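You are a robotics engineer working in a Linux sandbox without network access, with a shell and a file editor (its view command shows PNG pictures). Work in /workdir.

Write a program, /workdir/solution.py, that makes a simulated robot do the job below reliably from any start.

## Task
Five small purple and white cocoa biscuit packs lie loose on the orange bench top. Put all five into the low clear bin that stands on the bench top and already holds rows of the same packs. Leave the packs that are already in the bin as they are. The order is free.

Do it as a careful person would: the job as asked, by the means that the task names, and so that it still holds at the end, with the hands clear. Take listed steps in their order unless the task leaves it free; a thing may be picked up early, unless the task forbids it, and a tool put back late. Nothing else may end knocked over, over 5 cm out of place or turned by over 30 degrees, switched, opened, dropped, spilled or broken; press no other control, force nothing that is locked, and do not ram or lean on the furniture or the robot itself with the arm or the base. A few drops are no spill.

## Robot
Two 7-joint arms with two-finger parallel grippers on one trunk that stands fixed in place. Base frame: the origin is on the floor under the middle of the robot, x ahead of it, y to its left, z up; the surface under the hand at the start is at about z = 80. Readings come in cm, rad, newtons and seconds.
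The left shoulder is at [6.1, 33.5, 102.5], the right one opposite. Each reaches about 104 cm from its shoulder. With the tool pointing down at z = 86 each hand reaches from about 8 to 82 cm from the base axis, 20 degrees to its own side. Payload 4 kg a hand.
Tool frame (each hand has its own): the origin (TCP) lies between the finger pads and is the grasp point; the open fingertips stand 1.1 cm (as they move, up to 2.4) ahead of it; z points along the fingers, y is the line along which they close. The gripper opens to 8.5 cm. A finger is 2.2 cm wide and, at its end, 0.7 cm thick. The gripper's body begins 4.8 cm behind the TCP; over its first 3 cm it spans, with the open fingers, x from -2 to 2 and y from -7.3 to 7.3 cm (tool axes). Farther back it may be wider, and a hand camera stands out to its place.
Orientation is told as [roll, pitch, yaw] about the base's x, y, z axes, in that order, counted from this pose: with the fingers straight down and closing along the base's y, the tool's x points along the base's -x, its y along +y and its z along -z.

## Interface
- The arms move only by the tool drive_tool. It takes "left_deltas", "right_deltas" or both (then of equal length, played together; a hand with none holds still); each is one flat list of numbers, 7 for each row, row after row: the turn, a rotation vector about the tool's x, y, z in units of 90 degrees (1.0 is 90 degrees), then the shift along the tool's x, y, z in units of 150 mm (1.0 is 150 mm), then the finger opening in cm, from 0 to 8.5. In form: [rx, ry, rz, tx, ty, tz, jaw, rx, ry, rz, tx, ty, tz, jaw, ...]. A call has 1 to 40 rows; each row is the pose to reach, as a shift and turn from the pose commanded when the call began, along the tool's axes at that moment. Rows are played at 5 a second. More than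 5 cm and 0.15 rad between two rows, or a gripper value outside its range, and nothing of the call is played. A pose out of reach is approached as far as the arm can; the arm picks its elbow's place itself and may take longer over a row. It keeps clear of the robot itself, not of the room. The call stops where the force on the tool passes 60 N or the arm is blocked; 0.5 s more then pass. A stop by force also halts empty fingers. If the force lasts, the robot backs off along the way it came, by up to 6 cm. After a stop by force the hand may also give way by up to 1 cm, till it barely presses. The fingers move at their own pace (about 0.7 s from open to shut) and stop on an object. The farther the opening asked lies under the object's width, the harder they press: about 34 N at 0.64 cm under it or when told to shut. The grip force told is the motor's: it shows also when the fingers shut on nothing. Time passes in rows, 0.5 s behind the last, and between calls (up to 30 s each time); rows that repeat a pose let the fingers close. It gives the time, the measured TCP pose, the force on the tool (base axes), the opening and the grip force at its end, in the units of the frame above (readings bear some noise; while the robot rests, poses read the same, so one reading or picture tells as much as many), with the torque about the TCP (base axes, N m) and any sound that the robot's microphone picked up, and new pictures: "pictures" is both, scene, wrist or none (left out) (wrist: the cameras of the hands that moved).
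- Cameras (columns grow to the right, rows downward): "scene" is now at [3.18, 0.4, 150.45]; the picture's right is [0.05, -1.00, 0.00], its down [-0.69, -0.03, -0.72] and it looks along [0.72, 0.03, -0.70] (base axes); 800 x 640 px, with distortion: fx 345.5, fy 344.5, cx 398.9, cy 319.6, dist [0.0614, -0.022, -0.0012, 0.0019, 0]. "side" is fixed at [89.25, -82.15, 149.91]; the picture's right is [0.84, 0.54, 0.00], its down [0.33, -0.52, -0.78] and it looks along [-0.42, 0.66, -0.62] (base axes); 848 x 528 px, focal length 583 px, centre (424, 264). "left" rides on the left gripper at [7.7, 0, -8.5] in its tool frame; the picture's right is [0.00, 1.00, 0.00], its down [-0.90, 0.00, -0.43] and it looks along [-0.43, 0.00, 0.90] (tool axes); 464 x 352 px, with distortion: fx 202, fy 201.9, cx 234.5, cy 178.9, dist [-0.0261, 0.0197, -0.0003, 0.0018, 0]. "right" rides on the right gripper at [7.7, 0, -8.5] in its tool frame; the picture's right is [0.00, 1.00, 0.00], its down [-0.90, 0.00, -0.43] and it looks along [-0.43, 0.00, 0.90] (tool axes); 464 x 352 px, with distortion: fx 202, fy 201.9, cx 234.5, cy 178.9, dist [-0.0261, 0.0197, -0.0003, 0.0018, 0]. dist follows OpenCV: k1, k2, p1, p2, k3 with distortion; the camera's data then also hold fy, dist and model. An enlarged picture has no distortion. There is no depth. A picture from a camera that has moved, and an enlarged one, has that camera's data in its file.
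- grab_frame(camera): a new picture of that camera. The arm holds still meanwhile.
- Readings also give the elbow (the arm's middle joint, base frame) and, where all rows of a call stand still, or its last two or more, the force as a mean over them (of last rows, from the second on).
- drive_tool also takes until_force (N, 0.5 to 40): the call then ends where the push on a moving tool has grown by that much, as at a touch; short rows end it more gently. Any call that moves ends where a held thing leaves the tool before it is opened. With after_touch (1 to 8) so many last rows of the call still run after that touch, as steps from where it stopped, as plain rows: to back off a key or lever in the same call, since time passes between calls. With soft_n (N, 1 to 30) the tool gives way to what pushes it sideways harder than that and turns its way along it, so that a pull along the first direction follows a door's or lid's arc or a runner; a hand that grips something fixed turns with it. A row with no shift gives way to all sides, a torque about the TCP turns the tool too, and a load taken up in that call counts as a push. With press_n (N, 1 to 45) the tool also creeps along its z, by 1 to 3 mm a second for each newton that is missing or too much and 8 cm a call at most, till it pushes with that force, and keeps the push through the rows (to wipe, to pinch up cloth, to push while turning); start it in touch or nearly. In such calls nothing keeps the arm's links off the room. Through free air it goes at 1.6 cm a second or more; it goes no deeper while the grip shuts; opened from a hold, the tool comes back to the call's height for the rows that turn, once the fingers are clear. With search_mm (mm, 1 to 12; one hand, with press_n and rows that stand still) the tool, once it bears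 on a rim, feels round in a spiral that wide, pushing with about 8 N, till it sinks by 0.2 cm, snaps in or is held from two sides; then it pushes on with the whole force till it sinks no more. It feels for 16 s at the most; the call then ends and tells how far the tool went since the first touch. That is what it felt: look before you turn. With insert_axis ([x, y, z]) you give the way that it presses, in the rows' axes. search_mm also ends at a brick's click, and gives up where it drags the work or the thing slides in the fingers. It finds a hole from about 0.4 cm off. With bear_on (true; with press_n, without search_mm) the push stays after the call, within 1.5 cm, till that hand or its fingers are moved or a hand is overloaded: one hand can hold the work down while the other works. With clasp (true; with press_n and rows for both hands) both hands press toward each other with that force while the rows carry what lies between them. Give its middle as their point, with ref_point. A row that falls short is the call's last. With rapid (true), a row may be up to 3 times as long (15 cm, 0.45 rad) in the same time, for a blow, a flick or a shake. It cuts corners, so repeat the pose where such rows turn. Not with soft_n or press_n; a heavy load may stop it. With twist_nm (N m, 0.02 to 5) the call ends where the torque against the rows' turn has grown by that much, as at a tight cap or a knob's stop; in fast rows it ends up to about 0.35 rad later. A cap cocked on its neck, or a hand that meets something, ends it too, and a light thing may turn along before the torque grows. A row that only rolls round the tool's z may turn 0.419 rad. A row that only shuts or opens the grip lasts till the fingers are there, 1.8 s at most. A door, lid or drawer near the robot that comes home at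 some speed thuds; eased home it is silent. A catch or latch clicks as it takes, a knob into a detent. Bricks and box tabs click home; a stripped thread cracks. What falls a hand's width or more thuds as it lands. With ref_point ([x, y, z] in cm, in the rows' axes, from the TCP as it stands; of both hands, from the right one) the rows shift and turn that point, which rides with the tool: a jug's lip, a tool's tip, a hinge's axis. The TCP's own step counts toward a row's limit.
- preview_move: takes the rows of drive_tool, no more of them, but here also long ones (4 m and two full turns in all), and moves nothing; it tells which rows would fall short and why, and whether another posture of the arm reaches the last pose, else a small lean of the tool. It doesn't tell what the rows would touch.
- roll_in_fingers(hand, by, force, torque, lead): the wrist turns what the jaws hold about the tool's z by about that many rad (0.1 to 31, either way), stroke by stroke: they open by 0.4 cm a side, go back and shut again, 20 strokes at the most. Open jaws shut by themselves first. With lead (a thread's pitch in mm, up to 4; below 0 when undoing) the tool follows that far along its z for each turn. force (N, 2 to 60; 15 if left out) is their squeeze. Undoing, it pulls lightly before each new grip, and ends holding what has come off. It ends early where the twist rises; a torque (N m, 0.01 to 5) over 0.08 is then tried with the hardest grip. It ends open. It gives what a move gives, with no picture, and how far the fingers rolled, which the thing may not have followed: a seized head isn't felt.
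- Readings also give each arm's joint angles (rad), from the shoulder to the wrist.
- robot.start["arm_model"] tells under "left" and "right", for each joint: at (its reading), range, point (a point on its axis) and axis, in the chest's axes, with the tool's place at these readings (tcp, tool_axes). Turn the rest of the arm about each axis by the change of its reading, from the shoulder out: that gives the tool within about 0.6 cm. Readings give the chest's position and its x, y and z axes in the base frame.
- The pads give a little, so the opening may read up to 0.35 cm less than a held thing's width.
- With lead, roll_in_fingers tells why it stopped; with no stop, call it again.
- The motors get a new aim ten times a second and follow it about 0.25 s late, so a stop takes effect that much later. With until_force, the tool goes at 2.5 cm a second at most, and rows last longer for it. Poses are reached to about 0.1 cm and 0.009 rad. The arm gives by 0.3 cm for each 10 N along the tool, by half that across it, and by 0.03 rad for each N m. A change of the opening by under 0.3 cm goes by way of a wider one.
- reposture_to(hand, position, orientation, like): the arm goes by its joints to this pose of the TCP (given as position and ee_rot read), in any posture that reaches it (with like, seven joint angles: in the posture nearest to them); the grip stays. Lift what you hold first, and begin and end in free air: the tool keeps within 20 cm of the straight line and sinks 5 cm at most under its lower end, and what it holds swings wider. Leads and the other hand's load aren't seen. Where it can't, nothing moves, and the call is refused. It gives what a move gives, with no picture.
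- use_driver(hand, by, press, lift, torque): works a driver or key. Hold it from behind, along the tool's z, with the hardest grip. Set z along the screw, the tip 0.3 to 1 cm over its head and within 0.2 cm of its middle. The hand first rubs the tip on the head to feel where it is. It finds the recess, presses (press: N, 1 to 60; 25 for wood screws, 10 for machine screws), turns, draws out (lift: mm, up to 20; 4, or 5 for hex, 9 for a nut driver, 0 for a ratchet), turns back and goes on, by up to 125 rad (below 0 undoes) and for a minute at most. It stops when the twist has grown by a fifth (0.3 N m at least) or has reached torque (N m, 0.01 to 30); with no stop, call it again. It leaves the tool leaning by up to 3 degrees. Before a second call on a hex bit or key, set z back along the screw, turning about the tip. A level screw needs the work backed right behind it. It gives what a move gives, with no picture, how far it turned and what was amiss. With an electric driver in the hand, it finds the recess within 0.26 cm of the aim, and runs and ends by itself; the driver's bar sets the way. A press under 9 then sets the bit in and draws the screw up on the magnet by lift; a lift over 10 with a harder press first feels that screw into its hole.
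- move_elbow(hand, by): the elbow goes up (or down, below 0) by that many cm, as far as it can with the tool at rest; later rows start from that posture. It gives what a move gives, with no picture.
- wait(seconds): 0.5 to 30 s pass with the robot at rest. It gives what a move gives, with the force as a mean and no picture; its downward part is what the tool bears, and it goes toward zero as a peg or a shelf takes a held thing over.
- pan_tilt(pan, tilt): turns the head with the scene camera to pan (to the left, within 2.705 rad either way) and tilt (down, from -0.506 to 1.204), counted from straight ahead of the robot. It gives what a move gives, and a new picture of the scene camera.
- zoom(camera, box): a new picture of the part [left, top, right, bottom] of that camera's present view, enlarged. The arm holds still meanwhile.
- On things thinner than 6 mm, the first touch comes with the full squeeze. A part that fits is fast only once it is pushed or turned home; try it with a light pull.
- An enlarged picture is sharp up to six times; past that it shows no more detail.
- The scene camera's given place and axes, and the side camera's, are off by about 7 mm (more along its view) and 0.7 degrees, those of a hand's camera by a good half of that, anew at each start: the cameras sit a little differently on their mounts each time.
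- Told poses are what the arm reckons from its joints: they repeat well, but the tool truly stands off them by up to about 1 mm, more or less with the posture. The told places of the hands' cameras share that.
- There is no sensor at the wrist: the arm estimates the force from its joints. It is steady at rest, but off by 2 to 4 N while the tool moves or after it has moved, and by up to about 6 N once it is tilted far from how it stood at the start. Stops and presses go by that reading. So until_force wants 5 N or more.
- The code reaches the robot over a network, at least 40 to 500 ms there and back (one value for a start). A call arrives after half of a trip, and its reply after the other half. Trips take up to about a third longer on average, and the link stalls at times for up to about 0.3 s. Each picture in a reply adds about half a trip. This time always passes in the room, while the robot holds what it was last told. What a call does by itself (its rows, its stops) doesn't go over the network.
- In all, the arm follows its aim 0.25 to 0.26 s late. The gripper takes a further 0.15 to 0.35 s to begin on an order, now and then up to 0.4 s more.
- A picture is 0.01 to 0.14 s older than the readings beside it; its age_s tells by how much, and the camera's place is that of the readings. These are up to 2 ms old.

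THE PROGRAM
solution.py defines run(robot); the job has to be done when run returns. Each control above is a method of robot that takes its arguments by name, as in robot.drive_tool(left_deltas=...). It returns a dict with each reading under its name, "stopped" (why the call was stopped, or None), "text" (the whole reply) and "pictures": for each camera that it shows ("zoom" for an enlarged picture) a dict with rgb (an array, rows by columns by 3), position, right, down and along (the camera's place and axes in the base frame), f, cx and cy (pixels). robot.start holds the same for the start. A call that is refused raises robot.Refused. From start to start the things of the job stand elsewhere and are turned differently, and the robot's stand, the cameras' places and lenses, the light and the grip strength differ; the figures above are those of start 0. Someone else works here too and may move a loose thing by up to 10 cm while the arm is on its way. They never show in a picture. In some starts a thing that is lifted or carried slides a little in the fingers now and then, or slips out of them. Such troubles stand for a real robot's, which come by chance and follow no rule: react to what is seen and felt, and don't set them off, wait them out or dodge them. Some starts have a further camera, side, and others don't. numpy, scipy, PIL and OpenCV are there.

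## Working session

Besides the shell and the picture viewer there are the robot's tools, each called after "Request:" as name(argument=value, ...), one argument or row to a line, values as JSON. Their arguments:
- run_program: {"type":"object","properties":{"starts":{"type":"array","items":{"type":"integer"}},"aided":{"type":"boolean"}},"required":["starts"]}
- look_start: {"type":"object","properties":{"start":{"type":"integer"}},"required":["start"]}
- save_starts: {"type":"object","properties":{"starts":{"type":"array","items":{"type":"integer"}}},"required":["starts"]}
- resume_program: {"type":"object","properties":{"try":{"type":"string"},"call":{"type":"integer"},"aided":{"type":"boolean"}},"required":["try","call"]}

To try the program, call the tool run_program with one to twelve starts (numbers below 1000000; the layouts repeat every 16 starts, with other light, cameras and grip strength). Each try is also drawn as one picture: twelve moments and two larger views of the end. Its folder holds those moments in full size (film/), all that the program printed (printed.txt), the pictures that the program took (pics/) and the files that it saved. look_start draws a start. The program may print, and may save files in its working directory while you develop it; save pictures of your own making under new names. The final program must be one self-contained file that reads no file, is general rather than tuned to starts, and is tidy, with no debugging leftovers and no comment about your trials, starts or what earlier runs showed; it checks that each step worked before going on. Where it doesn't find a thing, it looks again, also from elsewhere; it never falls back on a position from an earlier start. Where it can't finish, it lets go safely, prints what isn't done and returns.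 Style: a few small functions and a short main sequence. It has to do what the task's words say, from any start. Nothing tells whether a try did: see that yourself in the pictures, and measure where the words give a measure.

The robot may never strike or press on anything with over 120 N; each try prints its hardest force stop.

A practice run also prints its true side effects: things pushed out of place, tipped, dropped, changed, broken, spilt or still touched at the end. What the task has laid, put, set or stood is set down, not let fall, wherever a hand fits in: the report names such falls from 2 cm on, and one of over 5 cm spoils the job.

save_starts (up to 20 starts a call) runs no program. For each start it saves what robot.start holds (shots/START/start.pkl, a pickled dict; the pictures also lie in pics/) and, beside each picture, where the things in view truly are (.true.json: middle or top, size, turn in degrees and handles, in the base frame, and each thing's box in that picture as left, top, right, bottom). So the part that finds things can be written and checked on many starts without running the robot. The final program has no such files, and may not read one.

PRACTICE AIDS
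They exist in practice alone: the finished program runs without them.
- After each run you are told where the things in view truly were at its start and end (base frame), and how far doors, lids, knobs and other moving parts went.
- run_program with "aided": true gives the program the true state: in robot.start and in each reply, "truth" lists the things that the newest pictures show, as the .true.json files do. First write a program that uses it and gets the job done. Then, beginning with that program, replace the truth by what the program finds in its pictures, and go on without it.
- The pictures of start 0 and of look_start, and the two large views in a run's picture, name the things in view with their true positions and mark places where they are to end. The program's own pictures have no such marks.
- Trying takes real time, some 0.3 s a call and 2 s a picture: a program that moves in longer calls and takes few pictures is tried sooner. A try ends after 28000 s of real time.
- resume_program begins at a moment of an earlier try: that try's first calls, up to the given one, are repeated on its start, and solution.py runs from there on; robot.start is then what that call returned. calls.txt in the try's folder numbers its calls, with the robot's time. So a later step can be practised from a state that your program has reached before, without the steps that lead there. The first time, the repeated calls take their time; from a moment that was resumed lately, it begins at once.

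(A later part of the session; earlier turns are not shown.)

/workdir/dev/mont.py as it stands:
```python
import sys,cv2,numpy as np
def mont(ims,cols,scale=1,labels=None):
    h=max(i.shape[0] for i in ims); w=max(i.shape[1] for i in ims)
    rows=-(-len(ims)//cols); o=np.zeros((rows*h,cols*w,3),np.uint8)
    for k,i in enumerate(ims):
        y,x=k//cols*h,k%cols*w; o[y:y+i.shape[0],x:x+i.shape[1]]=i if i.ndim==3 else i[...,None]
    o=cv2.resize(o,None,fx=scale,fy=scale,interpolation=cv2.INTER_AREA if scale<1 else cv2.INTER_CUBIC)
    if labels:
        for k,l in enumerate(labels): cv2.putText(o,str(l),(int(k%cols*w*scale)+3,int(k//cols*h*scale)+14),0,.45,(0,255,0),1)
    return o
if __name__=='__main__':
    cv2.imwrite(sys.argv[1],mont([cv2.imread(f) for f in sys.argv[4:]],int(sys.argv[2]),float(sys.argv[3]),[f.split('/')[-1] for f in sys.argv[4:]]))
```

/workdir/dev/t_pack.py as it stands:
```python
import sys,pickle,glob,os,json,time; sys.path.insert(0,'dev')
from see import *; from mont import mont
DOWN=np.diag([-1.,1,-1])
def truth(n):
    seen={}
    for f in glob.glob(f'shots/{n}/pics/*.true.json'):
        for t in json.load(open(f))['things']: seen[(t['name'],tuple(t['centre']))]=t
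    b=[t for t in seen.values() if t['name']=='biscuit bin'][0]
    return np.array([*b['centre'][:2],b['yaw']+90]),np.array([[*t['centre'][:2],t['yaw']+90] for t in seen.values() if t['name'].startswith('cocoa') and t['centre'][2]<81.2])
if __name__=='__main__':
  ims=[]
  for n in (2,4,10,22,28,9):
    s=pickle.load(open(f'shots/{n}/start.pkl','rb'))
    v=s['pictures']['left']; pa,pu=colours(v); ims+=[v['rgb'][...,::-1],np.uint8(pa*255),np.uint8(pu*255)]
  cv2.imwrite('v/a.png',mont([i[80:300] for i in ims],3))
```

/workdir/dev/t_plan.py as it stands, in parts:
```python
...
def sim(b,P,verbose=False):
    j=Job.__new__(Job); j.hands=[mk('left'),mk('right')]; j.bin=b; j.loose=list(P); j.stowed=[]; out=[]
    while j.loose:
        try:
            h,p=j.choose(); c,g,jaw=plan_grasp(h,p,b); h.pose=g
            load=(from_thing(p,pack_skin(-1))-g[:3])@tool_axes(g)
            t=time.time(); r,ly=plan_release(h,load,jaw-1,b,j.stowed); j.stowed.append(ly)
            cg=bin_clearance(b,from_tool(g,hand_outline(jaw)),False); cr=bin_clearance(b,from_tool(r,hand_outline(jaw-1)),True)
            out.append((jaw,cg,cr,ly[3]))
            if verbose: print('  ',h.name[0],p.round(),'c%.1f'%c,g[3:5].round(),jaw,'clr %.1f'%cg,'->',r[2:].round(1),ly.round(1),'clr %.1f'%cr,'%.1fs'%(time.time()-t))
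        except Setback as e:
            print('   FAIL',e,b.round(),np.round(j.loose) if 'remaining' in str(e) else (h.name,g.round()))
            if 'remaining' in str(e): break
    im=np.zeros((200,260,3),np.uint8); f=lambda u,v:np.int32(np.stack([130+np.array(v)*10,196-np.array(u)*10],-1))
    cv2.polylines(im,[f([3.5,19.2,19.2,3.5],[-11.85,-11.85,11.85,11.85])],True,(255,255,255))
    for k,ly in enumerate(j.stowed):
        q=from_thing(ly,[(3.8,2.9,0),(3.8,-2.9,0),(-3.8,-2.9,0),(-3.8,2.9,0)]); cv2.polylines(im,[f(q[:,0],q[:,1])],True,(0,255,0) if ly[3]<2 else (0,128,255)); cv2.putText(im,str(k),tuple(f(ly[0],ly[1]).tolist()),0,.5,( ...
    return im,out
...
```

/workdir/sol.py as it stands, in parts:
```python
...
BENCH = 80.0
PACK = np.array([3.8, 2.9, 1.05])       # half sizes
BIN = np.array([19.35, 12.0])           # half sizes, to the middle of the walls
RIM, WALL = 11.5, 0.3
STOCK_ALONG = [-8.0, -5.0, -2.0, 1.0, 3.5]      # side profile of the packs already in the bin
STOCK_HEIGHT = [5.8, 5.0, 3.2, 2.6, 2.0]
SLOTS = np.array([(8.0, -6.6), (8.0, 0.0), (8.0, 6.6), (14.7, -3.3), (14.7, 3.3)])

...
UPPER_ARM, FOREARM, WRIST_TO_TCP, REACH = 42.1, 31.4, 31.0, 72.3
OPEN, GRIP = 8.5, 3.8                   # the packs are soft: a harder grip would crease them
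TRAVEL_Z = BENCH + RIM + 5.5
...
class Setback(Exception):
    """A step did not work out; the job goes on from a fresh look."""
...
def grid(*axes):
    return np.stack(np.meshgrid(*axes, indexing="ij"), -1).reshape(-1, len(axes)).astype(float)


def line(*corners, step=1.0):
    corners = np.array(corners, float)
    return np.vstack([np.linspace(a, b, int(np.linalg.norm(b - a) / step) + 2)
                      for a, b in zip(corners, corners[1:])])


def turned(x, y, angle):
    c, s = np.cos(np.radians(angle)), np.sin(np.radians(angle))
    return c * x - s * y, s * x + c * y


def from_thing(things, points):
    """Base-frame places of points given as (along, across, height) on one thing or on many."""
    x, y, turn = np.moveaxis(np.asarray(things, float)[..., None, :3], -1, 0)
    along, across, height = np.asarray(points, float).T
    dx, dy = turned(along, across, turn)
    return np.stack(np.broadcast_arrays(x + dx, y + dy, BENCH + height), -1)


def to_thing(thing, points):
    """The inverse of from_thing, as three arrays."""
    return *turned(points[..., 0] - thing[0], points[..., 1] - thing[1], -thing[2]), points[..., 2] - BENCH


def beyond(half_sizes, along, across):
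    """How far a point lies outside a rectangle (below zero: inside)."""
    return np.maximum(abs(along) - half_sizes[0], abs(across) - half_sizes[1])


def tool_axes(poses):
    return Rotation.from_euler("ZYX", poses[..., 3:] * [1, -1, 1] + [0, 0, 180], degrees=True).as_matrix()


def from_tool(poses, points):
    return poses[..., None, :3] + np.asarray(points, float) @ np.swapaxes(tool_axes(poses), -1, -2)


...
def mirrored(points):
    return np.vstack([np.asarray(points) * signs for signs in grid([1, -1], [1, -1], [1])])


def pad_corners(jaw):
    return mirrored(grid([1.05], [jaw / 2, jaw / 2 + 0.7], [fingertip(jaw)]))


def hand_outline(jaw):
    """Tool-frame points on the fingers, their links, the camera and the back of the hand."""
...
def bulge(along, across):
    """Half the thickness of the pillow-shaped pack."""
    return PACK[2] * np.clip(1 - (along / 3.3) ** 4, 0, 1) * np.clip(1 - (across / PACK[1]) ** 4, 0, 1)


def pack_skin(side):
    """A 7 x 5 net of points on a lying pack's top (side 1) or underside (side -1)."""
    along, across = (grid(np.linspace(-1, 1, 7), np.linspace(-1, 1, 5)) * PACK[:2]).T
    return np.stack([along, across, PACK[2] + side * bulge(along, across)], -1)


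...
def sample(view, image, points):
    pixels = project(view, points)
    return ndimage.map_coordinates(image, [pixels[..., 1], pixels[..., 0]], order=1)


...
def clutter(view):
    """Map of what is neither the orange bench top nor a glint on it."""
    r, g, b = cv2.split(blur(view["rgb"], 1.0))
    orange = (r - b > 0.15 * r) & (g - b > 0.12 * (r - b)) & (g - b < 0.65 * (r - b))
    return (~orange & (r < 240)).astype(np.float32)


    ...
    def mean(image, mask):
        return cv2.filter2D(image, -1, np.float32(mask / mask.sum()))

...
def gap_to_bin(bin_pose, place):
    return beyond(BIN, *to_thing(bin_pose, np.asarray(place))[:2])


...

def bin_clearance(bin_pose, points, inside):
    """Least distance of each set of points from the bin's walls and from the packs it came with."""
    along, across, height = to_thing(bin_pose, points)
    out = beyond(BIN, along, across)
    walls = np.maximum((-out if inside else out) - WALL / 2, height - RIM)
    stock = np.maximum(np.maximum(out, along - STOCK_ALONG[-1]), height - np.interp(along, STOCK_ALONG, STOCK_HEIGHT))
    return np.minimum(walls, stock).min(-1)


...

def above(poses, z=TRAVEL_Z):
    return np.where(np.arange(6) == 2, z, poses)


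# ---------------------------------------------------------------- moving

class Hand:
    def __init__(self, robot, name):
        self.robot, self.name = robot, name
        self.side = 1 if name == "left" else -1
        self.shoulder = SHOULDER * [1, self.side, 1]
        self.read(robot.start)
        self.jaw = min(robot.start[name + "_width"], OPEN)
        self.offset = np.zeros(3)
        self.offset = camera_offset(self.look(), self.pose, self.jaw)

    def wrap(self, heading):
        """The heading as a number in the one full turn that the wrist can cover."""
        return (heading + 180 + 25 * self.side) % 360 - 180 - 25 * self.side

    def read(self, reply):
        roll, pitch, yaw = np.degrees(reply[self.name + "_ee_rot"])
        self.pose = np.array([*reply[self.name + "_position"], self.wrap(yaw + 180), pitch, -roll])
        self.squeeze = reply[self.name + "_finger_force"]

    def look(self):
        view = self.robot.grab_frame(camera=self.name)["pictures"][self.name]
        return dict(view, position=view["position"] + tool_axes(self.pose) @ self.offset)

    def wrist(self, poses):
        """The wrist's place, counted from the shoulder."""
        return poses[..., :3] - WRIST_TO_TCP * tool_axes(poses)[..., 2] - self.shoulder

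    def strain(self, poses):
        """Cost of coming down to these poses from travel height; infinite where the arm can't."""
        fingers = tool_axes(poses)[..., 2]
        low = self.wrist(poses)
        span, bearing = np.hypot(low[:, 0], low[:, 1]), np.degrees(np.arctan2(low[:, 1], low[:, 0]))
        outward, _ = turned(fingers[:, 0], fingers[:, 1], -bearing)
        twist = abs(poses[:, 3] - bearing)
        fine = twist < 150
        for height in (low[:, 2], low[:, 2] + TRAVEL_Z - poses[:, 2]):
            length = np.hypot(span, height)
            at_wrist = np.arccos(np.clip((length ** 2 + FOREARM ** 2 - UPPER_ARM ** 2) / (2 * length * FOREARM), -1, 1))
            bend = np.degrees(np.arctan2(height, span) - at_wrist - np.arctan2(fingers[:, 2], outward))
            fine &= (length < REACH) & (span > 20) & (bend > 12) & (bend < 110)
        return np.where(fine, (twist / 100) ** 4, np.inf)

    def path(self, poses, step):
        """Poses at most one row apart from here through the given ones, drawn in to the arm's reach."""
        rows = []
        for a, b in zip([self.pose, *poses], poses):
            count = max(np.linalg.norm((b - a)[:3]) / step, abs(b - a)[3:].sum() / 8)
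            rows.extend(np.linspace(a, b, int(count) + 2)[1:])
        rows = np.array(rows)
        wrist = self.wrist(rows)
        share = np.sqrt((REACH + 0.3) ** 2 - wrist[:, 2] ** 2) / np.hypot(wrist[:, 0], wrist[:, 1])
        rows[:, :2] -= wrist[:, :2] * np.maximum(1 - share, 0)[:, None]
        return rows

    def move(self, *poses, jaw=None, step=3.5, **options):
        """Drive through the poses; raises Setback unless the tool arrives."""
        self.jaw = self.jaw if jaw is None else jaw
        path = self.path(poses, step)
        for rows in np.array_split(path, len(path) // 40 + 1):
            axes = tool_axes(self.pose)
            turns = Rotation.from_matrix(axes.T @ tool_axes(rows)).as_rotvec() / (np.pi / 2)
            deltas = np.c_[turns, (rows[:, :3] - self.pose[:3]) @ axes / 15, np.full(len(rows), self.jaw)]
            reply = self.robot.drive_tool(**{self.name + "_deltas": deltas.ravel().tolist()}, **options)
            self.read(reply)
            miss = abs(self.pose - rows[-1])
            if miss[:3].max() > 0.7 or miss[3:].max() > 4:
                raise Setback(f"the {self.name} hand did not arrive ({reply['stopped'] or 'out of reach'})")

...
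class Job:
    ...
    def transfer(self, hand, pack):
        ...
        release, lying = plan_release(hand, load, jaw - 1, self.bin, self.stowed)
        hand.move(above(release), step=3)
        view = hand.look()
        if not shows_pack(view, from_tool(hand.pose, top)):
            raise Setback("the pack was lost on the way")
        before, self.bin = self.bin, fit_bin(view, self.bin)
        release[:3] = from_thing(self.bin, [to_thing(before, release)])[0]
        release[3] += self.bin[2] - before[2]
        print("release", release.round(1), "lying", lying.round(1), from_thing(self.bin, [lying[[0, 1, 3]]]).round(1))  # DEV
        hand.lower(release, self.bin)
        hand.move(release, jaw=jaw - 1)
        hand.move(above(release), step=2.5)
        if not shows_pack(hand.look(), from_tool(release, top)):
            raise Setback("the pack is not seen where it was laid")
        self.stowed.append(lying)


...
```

View /workdir/v/a.png

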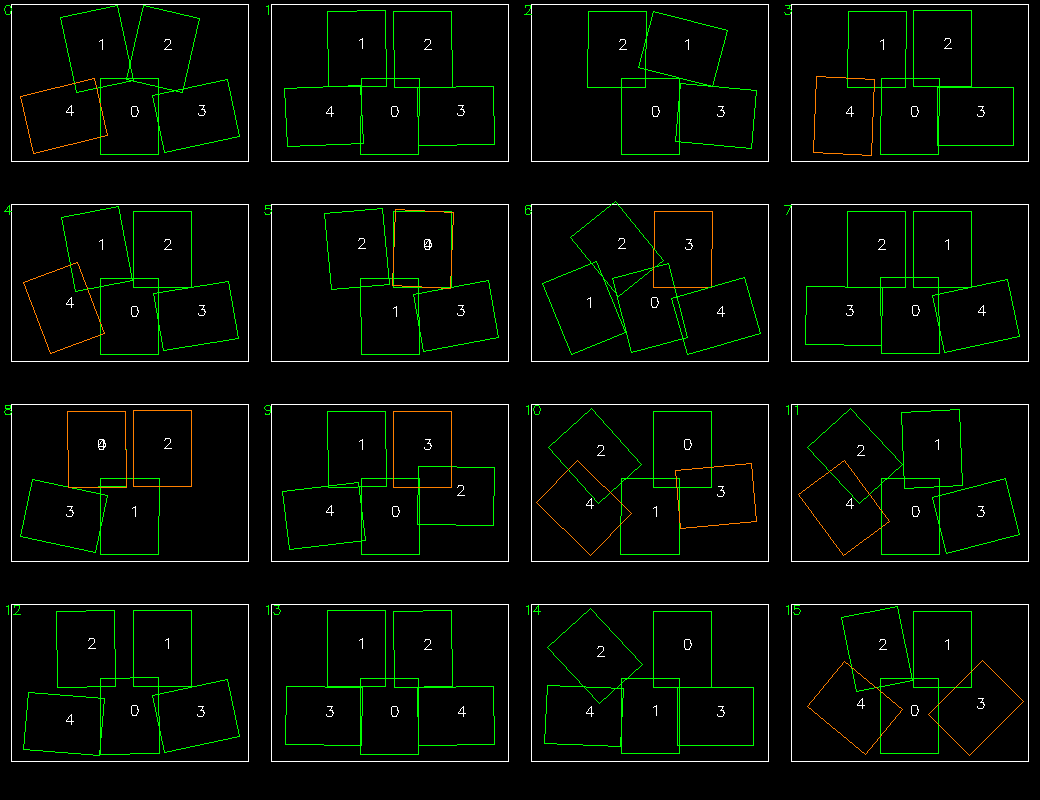

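```bash
cd /workdir; python3 - <<'E'
s=open('sol.py').read()
a=s.index('def bin_clearance'); b=s.index('# ---------------------------------------------------------------- moving')
s=s[:a]+'''def above(poses, z=TRAVEL_Z):
    return np.where(np.arange(6) == 2, z, poses)


def clearance(bin_pose, poses, outline):
    """Least distance of tool-frame points from the bin's walls and from the packs it came with."""
    along, across, height = to_thing(bin_pose, from_tool(poses, outline))
    out = beyond(BIN, along, across)
    own_side = np.sign(gap_to_bin(bin_pose, poses))[..., None]
    walls = np.maximum(own_side * out - WALL / 2, height - RIM)
    stock = np.maximum(np.maximum(out, along - STOCK_ALONG[-1]), height - np.interp(along, STOCK_ALONG, STOCK_HEIGHT))
    return np.minimum(walls, stock).min(-1)


def crowding(room):
    return np.where(room < 0.4, np.inf, 10 * np.maximum(1.4 - room, 0) ** 2)


def cheapest(hand, poses, cost, jaw, bin_pose):
    """Index and whole cost of the best pose that the hand can come straight down to."""
    outline = hand_outline(jaw)
    cost = cost + hand.strain(poses)
    few = np.argsort(cost + crowding(clearance(bin_pose, poses, outline)))[:150]
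    ways = [hand.within_reach(poses[few] + [0, 0, rise, 0, 0, 0]) for rise in np.arange(0, 13, 1.5)]
    cost = cost[few] + crowding(np.min([clearance(bin_pose, way, outline) for way in ways], 0))
    return few[cost.argmin()], cost.min()


def plan_grasp(hand, pack, bin_pose, view=None):
    """(cost, pose, opening) of the best grip: across the pack if there is room, else end to end."""
    free_end = from_thing(bin_pose, [(11, 0, 0)])[0]
    lean_at_bin = np.clip(1.2 * (np.linalg.norm((free_end - hand.shoulder)[:2]) - 64), 0, 30)
    flip, skew, lean, roll, shift = grid([0, 180], np.arange(-30, 31, 10), np.arange(-30, 46, 5),
                                         [-5, 0, 5], np.arange(-2, 3)).T
    awkward = ((skew / 10) ** 2 + 0.8 * abs(roll) + 1.5 * shift ** 2 + abs(lean - lean_at_bin) / 15
               + np.maximum(lean - 30, 0) / 2)
    plans = []
    for turn, jaw, cost in ((0, 7.4, awkward), (90, 8.2, awkward + 6)):
        poses = np.c_[np.zeros((len(lean), 3)), hand.wrap(pack[2] + turn + flip + skew), lean, roll]
        poses[:, :2] = pack[:2] + np.stack(turned(shift, 0, poses[:, 3]), -1) - 1.3 * tool_axes(poses)[:, :2, 2]
        poses[:, 2] = BENCH + 0.15 - from_tool(poses, pad_corners(GRIP))[..., 2].min(-1)
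        if view is not None:
            under_fingers = mirrored(grid([0.3, 1.0], jaw / 2 + np.array([0.3, 0.8, 1.3]), [1.0]))
            cost = cost + 15 * sample(view, clutter(view), from_tool(poses, under_fingers)).mean(-1)
        best, cost = cheapest(hand, poses, cost, jaw, bin_pose)
        plans.append((cost, poses[best], jaw))
    return min(plans, key=lambda plan: plan[0])


def support(stowed, along, across):
    """Height of the bin's floor, or of the packs laid on it (their thin edges give way)."""
    height = np.full(along.shape, WALL)
    for x, y, turn, middle in stowed:
        height = np.maximum(height, (middle + PACK[2]) * bulge(*turned(along - x, across - y, -turn)) / PACK[2])
    return height


def plan_release(hand, grasp, load, jaw, bin_pose, stowed):
    """Tool pose that lays the held pack lowest and tidiest, and where in the bin it then lies.

    load is the pack's underside in the tool frame."""
    slot, du, dv, heading, tip, roll = grid(range(len(SLOTS)), [-0.8, 0, 1], [-1, 0, 1], np.arange(0, 360, 15),
                                            np.arange(-30, 31, 10), [-14, 0, 14]).T
    poses = np.c_[np.zeros((len(tip), 3)), hand.wrap(bin_pose[2] + heading), np.clip(grasp[4] + tip, -30, 50), roll]
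    places = np.c_[SLOTS[slot.astype(int)] + np.c_[du, dv], np.full(len(tip), 1.0)]
    poses[:, :3] = from_thing(bin_pose, places) - tool_axes(poses) @ load.mean(0)
    keep = np.isfinite(hand.strain(poses)) & (clearance(bin_pose, poses, load[[0, 4, -5, -1]]) > 0.55)
    if not keep.any():
        raise Setback("the bin's free end is out of reach")
    poses, awkward = poses[keep], (0.7 * np.hypot(du, dv) + (tip / 25) ** 2 + abs(roll) / 30)[keep]

    u, v, height = to_thing(bin_pose, from_tool(poses, np.vstack([load, pad_corners(GRIP)])))
    rise = (support(stowed, u, v) - height).max(-1) + 0.3
    poses[:, 2] += rise
    u, v, height = (a[:, :len(load)] for a in (u, v, height + rise[:, None]))
    turn = np.arctan2(v[:, -5] - v[:, 0], u[:, -5] - u[:, 0])
    under = support(stowed, u, v)
    lying = np.c_[u.mean(-1), v.mean(-1), np.degrees(turn), (under - pack_skin(-1)[:, 2]).max(-1) + PACK[2]]

    cost = awkward + abs(np.sin(2 * turn)) + 2 * height.mean(-1) + 15 * under.mean(-1)
    best, cost = cheapest(hand, poses, cost, jaw, bin_pose)
    if not np.isfinite(cost):
        raise Setback("the hand finds no room in the bin")
    return poses[best], lying[best]


'''+s[b:]
a=s.index('    def strain'); b=s.index('    def move(')
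s=s[:a]+'''    def strain(self, poses):
        """Cost of these poses for the arm, with its elbow up; infinite where it can't take them."""
        fingers = tool_axes(poses)[..., 2]
        x, y, height = self.wrist(poses).T
        span, bearing = np.hypot(x, y), np.degrees(np.arctan2(y, x))
        length = np.hypot(span, height)
        at_wrist = np.arccos(np.clip((length ** 2 + FOREARM ** 2 - UPPER_ARM ** 2) / (2 * length * FOREARM), -1, 1))
        outward, _ = turned(fingers[:, 0], fingers[:, 1], -bearing)
        bend = np.degrees(np.arctan2(height, span) - at_wrist - np.arctan2(fingers[:, 2], outward))
        twist = abs(poses[:, 3] - bearing)
        fine = (length < REACH) & (span > 20) & (bend > 12) & (bend < 105) & (twist < 150)
        return np.where(fine, (twist / 110) ** 4, np.inf)

    def within_reach(self, poses):
        """The poses, with the tool leant about the TCP as far as it takes to reach them."""
        poses = poses.copy()
        for _ in range(6):
            wrist = self.wrist(poses)
            tilt = np.degrees(np.maximum(np.linalg.norm(wrist, axis=-1) - REACH, 0) / WRIST_TO_TCP)
            bearing = np.degrees(np.arctan2(wrist[:, 1], wrist[:, 0]))
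            poses[:, 4:] += np.stack(turned(tilt, 0, bearing - poses[:, 3]), -1)
        return poses

    def path(self, poses, step):
        """Poses one row apart, from here through the given ones."""
        rows = []
        for a, b in zip([self.pose, *poses], poses):
            count = max(np.linalg.norm((b - a)[:3]) / step, abs(b - a)[3:].sum() / 8)
            rows.extend(np.linspace(a, b, int(count) + 2)[1:])
        return self.within_reach(np.array(rows))

'''+s[b:]
s=s.replace("SLOTS = np.array([(8.0, -6.6), (8.0, 0.0), (8.0, 6.6), (14.7, -3.3), (14.7, 3.3)])","SLOTS = np.array([(7.9, -7.0), (7.9, 0.0), (7.9, 7.0), (14.7, -3.4), (14.7, 3.4)])")
open('sol.py','w').write(s)
t=open('dev/t_plan.py').read()
t=t.replace("plan_release(h,load","plan_release(h,g,load").replace("bin_clearance(b,from_tool(g,hand_outline(jaw)),False)","clearance(b,g,hand_outline(jaw))").replace("bin_clearance(b,from_tool(r,hand_outline(jaw-1)),True)","clearance(b,r,hand_outline(jaw-1))").replace("g[3:5].round()","g.round(1)")
open('dev/t_plan.py','w').write(t)
E
cat > dev/t_rand.py <<'E'
import sys; sys.path[:0]=['.','dev']
from t_plan import *
rng=np.random.default_rng(int(sys.argv[1])); O=[]; ims=[]
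def rect(t,h): return from_thing(t,line(*[(h[0]*a,h[1]*b,0) for a,b in ((1,1),(1,-1),(-1,-1),(-1,1),(1,1))],step=.5))
for n in range(int(sys.argv[2])):
    d=rng.choice([0,5,10])
    while 1:
        b=np.array([rng.uniform(52,78),rng.uniform(-16,6),rng.uniform(-180,180) if rng.random()<.6 else rng.normal(0,20)]); r=rect(b,BIN)
        if r[:,0].min()>33+d and r[:,0].max()<90+d: break
    P=[]
    while len(P)<5:
        p=np.array([rng.uniform(42+d,86),rng.uniform(10,46) if len(P)<3 else rng.uniform(-56,-18),rng.uniform(0,180)]); r=rect(p,PACK)
        if gap_to_bin(b,r).min()>1.2 and all(beyond(PACK,*to_thing(q,r)[:2]).min()>1 for q in P): P.append(p)
    im,o=sim(b,P); O+=o; ims.append(im)
O=np.array(O); print(len(O),'of',5*len(ims),'end grips',(O[:,0]>8).sum(),'grasp clr',np.sort(O[:,1])[:10].round(1),'rel clr',np.sort(O[:,2])[:10].round(1),'rest',np.sort(O[:,3])[-10:].round(1))
cv2.imwrite('v/b.png',mont(ims[:30],6,.8))
E
(time python3 dev/t_plan.py | sed -n '1,6p;13,18p;37,42p;61,66p') & python3 dev/t_rand.py 0 40 > /tmp/r.txt; wait; cat /tmp/r.txt
```

```text
0 [ 63.1  -8.8 -33. ]
   l [61. 30.  0.] c0.1 [60.6 30.  82.7  0.  20.   0. ] 7.4 clr 10.9 -> [ 83.3 -33.   20.    0. ] [7.9 0.  0.  1.4] clr 2.4 0.2s
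   l [70. 20.  0.] c0.1 [69.6 20.  82.7  0.  20.   0. ] 7.4 clr 7.4 -> [ 83.4 -33.   30.    0. ] [14.7  3.4 -0.   1.4] clr 1.6 0.2s
   l [45. 38. 41.] c0.5 [45.  37.3 82.6 41.  15.   0. ] 7.4 clr 14.4 -> [ 83.5 -33.   35.    0. ] [14.7 -3.4  0.   1.4] clr 1.6 0.2s
   r [ 70. -38.  24.] c0.1 [ 70.  -37.9  82.5  24.    5.    0. ] 7.4 clr 3.9 -> [83.6 42.  15.  14. ] [ 8.9  7.  76.2  1.4] clr 1.3 0.4s
   r [ 54. -44. 133.] c0.1 [ 54.2 -44.   82.5 -47.    5.    0. ] 7.4 clr 15.1 -> [83.5 72.  -5.  14. ] [  8.9  -7.  -73.8   1.4] clr 1.1 0.5s
2 [ 56.4   3.7 266. ]
   l [ 70.  41. 187.] c0.0 [69.5 40.6 82.4  7.   0.   0. ] 7.4 clr 11.2 -> [ 83. -94.   0.   0.] [  7.9  -0.  180.    1.4] clr 2.0 0.3s
   l [66. 30.  0.] c5.6 [ 67.3  30.2  82.6  10.  -15.    0. ] 7.4 clr 0.9 -> [ 84.1 -94.    5.    0. ] [ 14.7  -3.4 -10.6   1.4] clr 1.7 0.3s
   l [75. 20.  0.] c5.7 [76.  20.  82.4  0.   0.   0. ] 7.4 clr 0.8 -> [ 83.4 -94.   10.    0. ] [14.7  3.4  0.   1.4] clr 1.6 0.4s
   r [ 77. -41.   1.] c0.3 [ 77.1 -41.4  82.5   1.    5.    0. ] 7.4 clr 17.1 -> [ 83.6 -19.   15.   14. ] [ 8.9  7.  76.2  1.4] clr 1.3 0.5s
   r [ 78. -24.  72.] c0.5 [ 77.7 -24.1  82.5  72.    5.    0. ] 7.4 clr 4.5 -> [83.5 11.  -5.  14. ] [  8.9  -7.  106.2   1.4] clr 1.1 0.7s
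6 [ 73.4 -13.6   3. ]
   l [75. 15.  0.] c0.0 [74.4 15.  82.7  0.  30.   0. ] 7.4 clr 9.5 -> [83.3  3.  40.   0. ] [7.9 1.  0.  1.4] clr 1.7 0.1s
   l [66. 25.  0.] c0.3 [65.5 25.  82.7  0.  25.   0. ] 7.4 clr 20.0 -> [83.5  3.  50.   0. ] [14.7  3.4 -0.   1.4] clr 1.7 0.1s
   l [ 56.  36. 171.] c0.7 [55.9 36.5 82.7 -9.  20.   0. ] 7.4 clr 32.0 -> [ 83.8 -12.   40.  -14. ] [  8.9  -6.  159.9   1.4] clr 1.7 0.1s
   r [ 71. -35. 217.] c0.0 [ 70.4 -34.9  82.7  37.   20.    0. ] 7.4 clr 3.1 -> [84.6  3.  30.   0. ] [  14.7   -3.4 -180.     2.1] clr 1.7 0.2s
   r [ 75. -46. 255.] c0.6 [ 75.3 -46.6  82.7  75.   20.    0. ] 7.4 clr 15.3 -> [84.7 78.  40.   0. ] [   8.9    7.  -105.     1.7] clr 1.1 0.2s
10 [68.2 -6.   6. ]
   l [61. 30.  0.] c0.1 [60.6 30.  82.7  0.  20.   0. ] 7.4 clr 17.6 -> [83.3  6.  20.   0. ] [ 7.9 -0.   0.   1.4] clr 2.4 0.1s
   l [70. 20.  0.] c0.1 [69.6 20.  82.7  0.  20.   0. ] 7.4 clr 6.7 -> [83.4  6.  30.   0. ] [14.7  3.4  0.   1.4] clr 1.7 0.1s
   l [ 74.  33. -14.] c0.1 [ 73.6  33.4  82.7 -14.   20.    0. ] 7.4 clr 20.0 -> [83.5  6.  40.   0. ] [14.7 -3.4  0.   1.4] clr 1.7 0.1s
   r [ 69. -36.   3.] c0.2 [ 68.3 -36.3  82.6   3.   15.    0. ] 7.4 clr 11.0 -> [84.3 66.  35.  14. ] [ 8.9  7.  63.8  1.4] clr 1.5 0.2s
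   r [ 65. -26.  -9.] c3.4 [ 65.6 -26.2  82.6 -19.  -15.    0. ] 7.4 clr 1.2 -> [ 83.6 156.  -30.   14. ] [  8.9  -7.  156.3   1.4] clr 1.1 0.2s
200 of 200 end grips 7 grasp clr [0.9 1.1 1.2 1.3 1.3 1.3 1.4 1.5 1.5 1.5] rel clr [0.7 0.8 0.9 0.9 0.9 0.9 0.9 0.9 0.9 0.9] rest [1.9 2.1 2.1 2.2 2.2 2.2 2.2 2.2 2.4 2.5]
real	1m26.822s
user	1m24.358s
sys	0m1.362s
```

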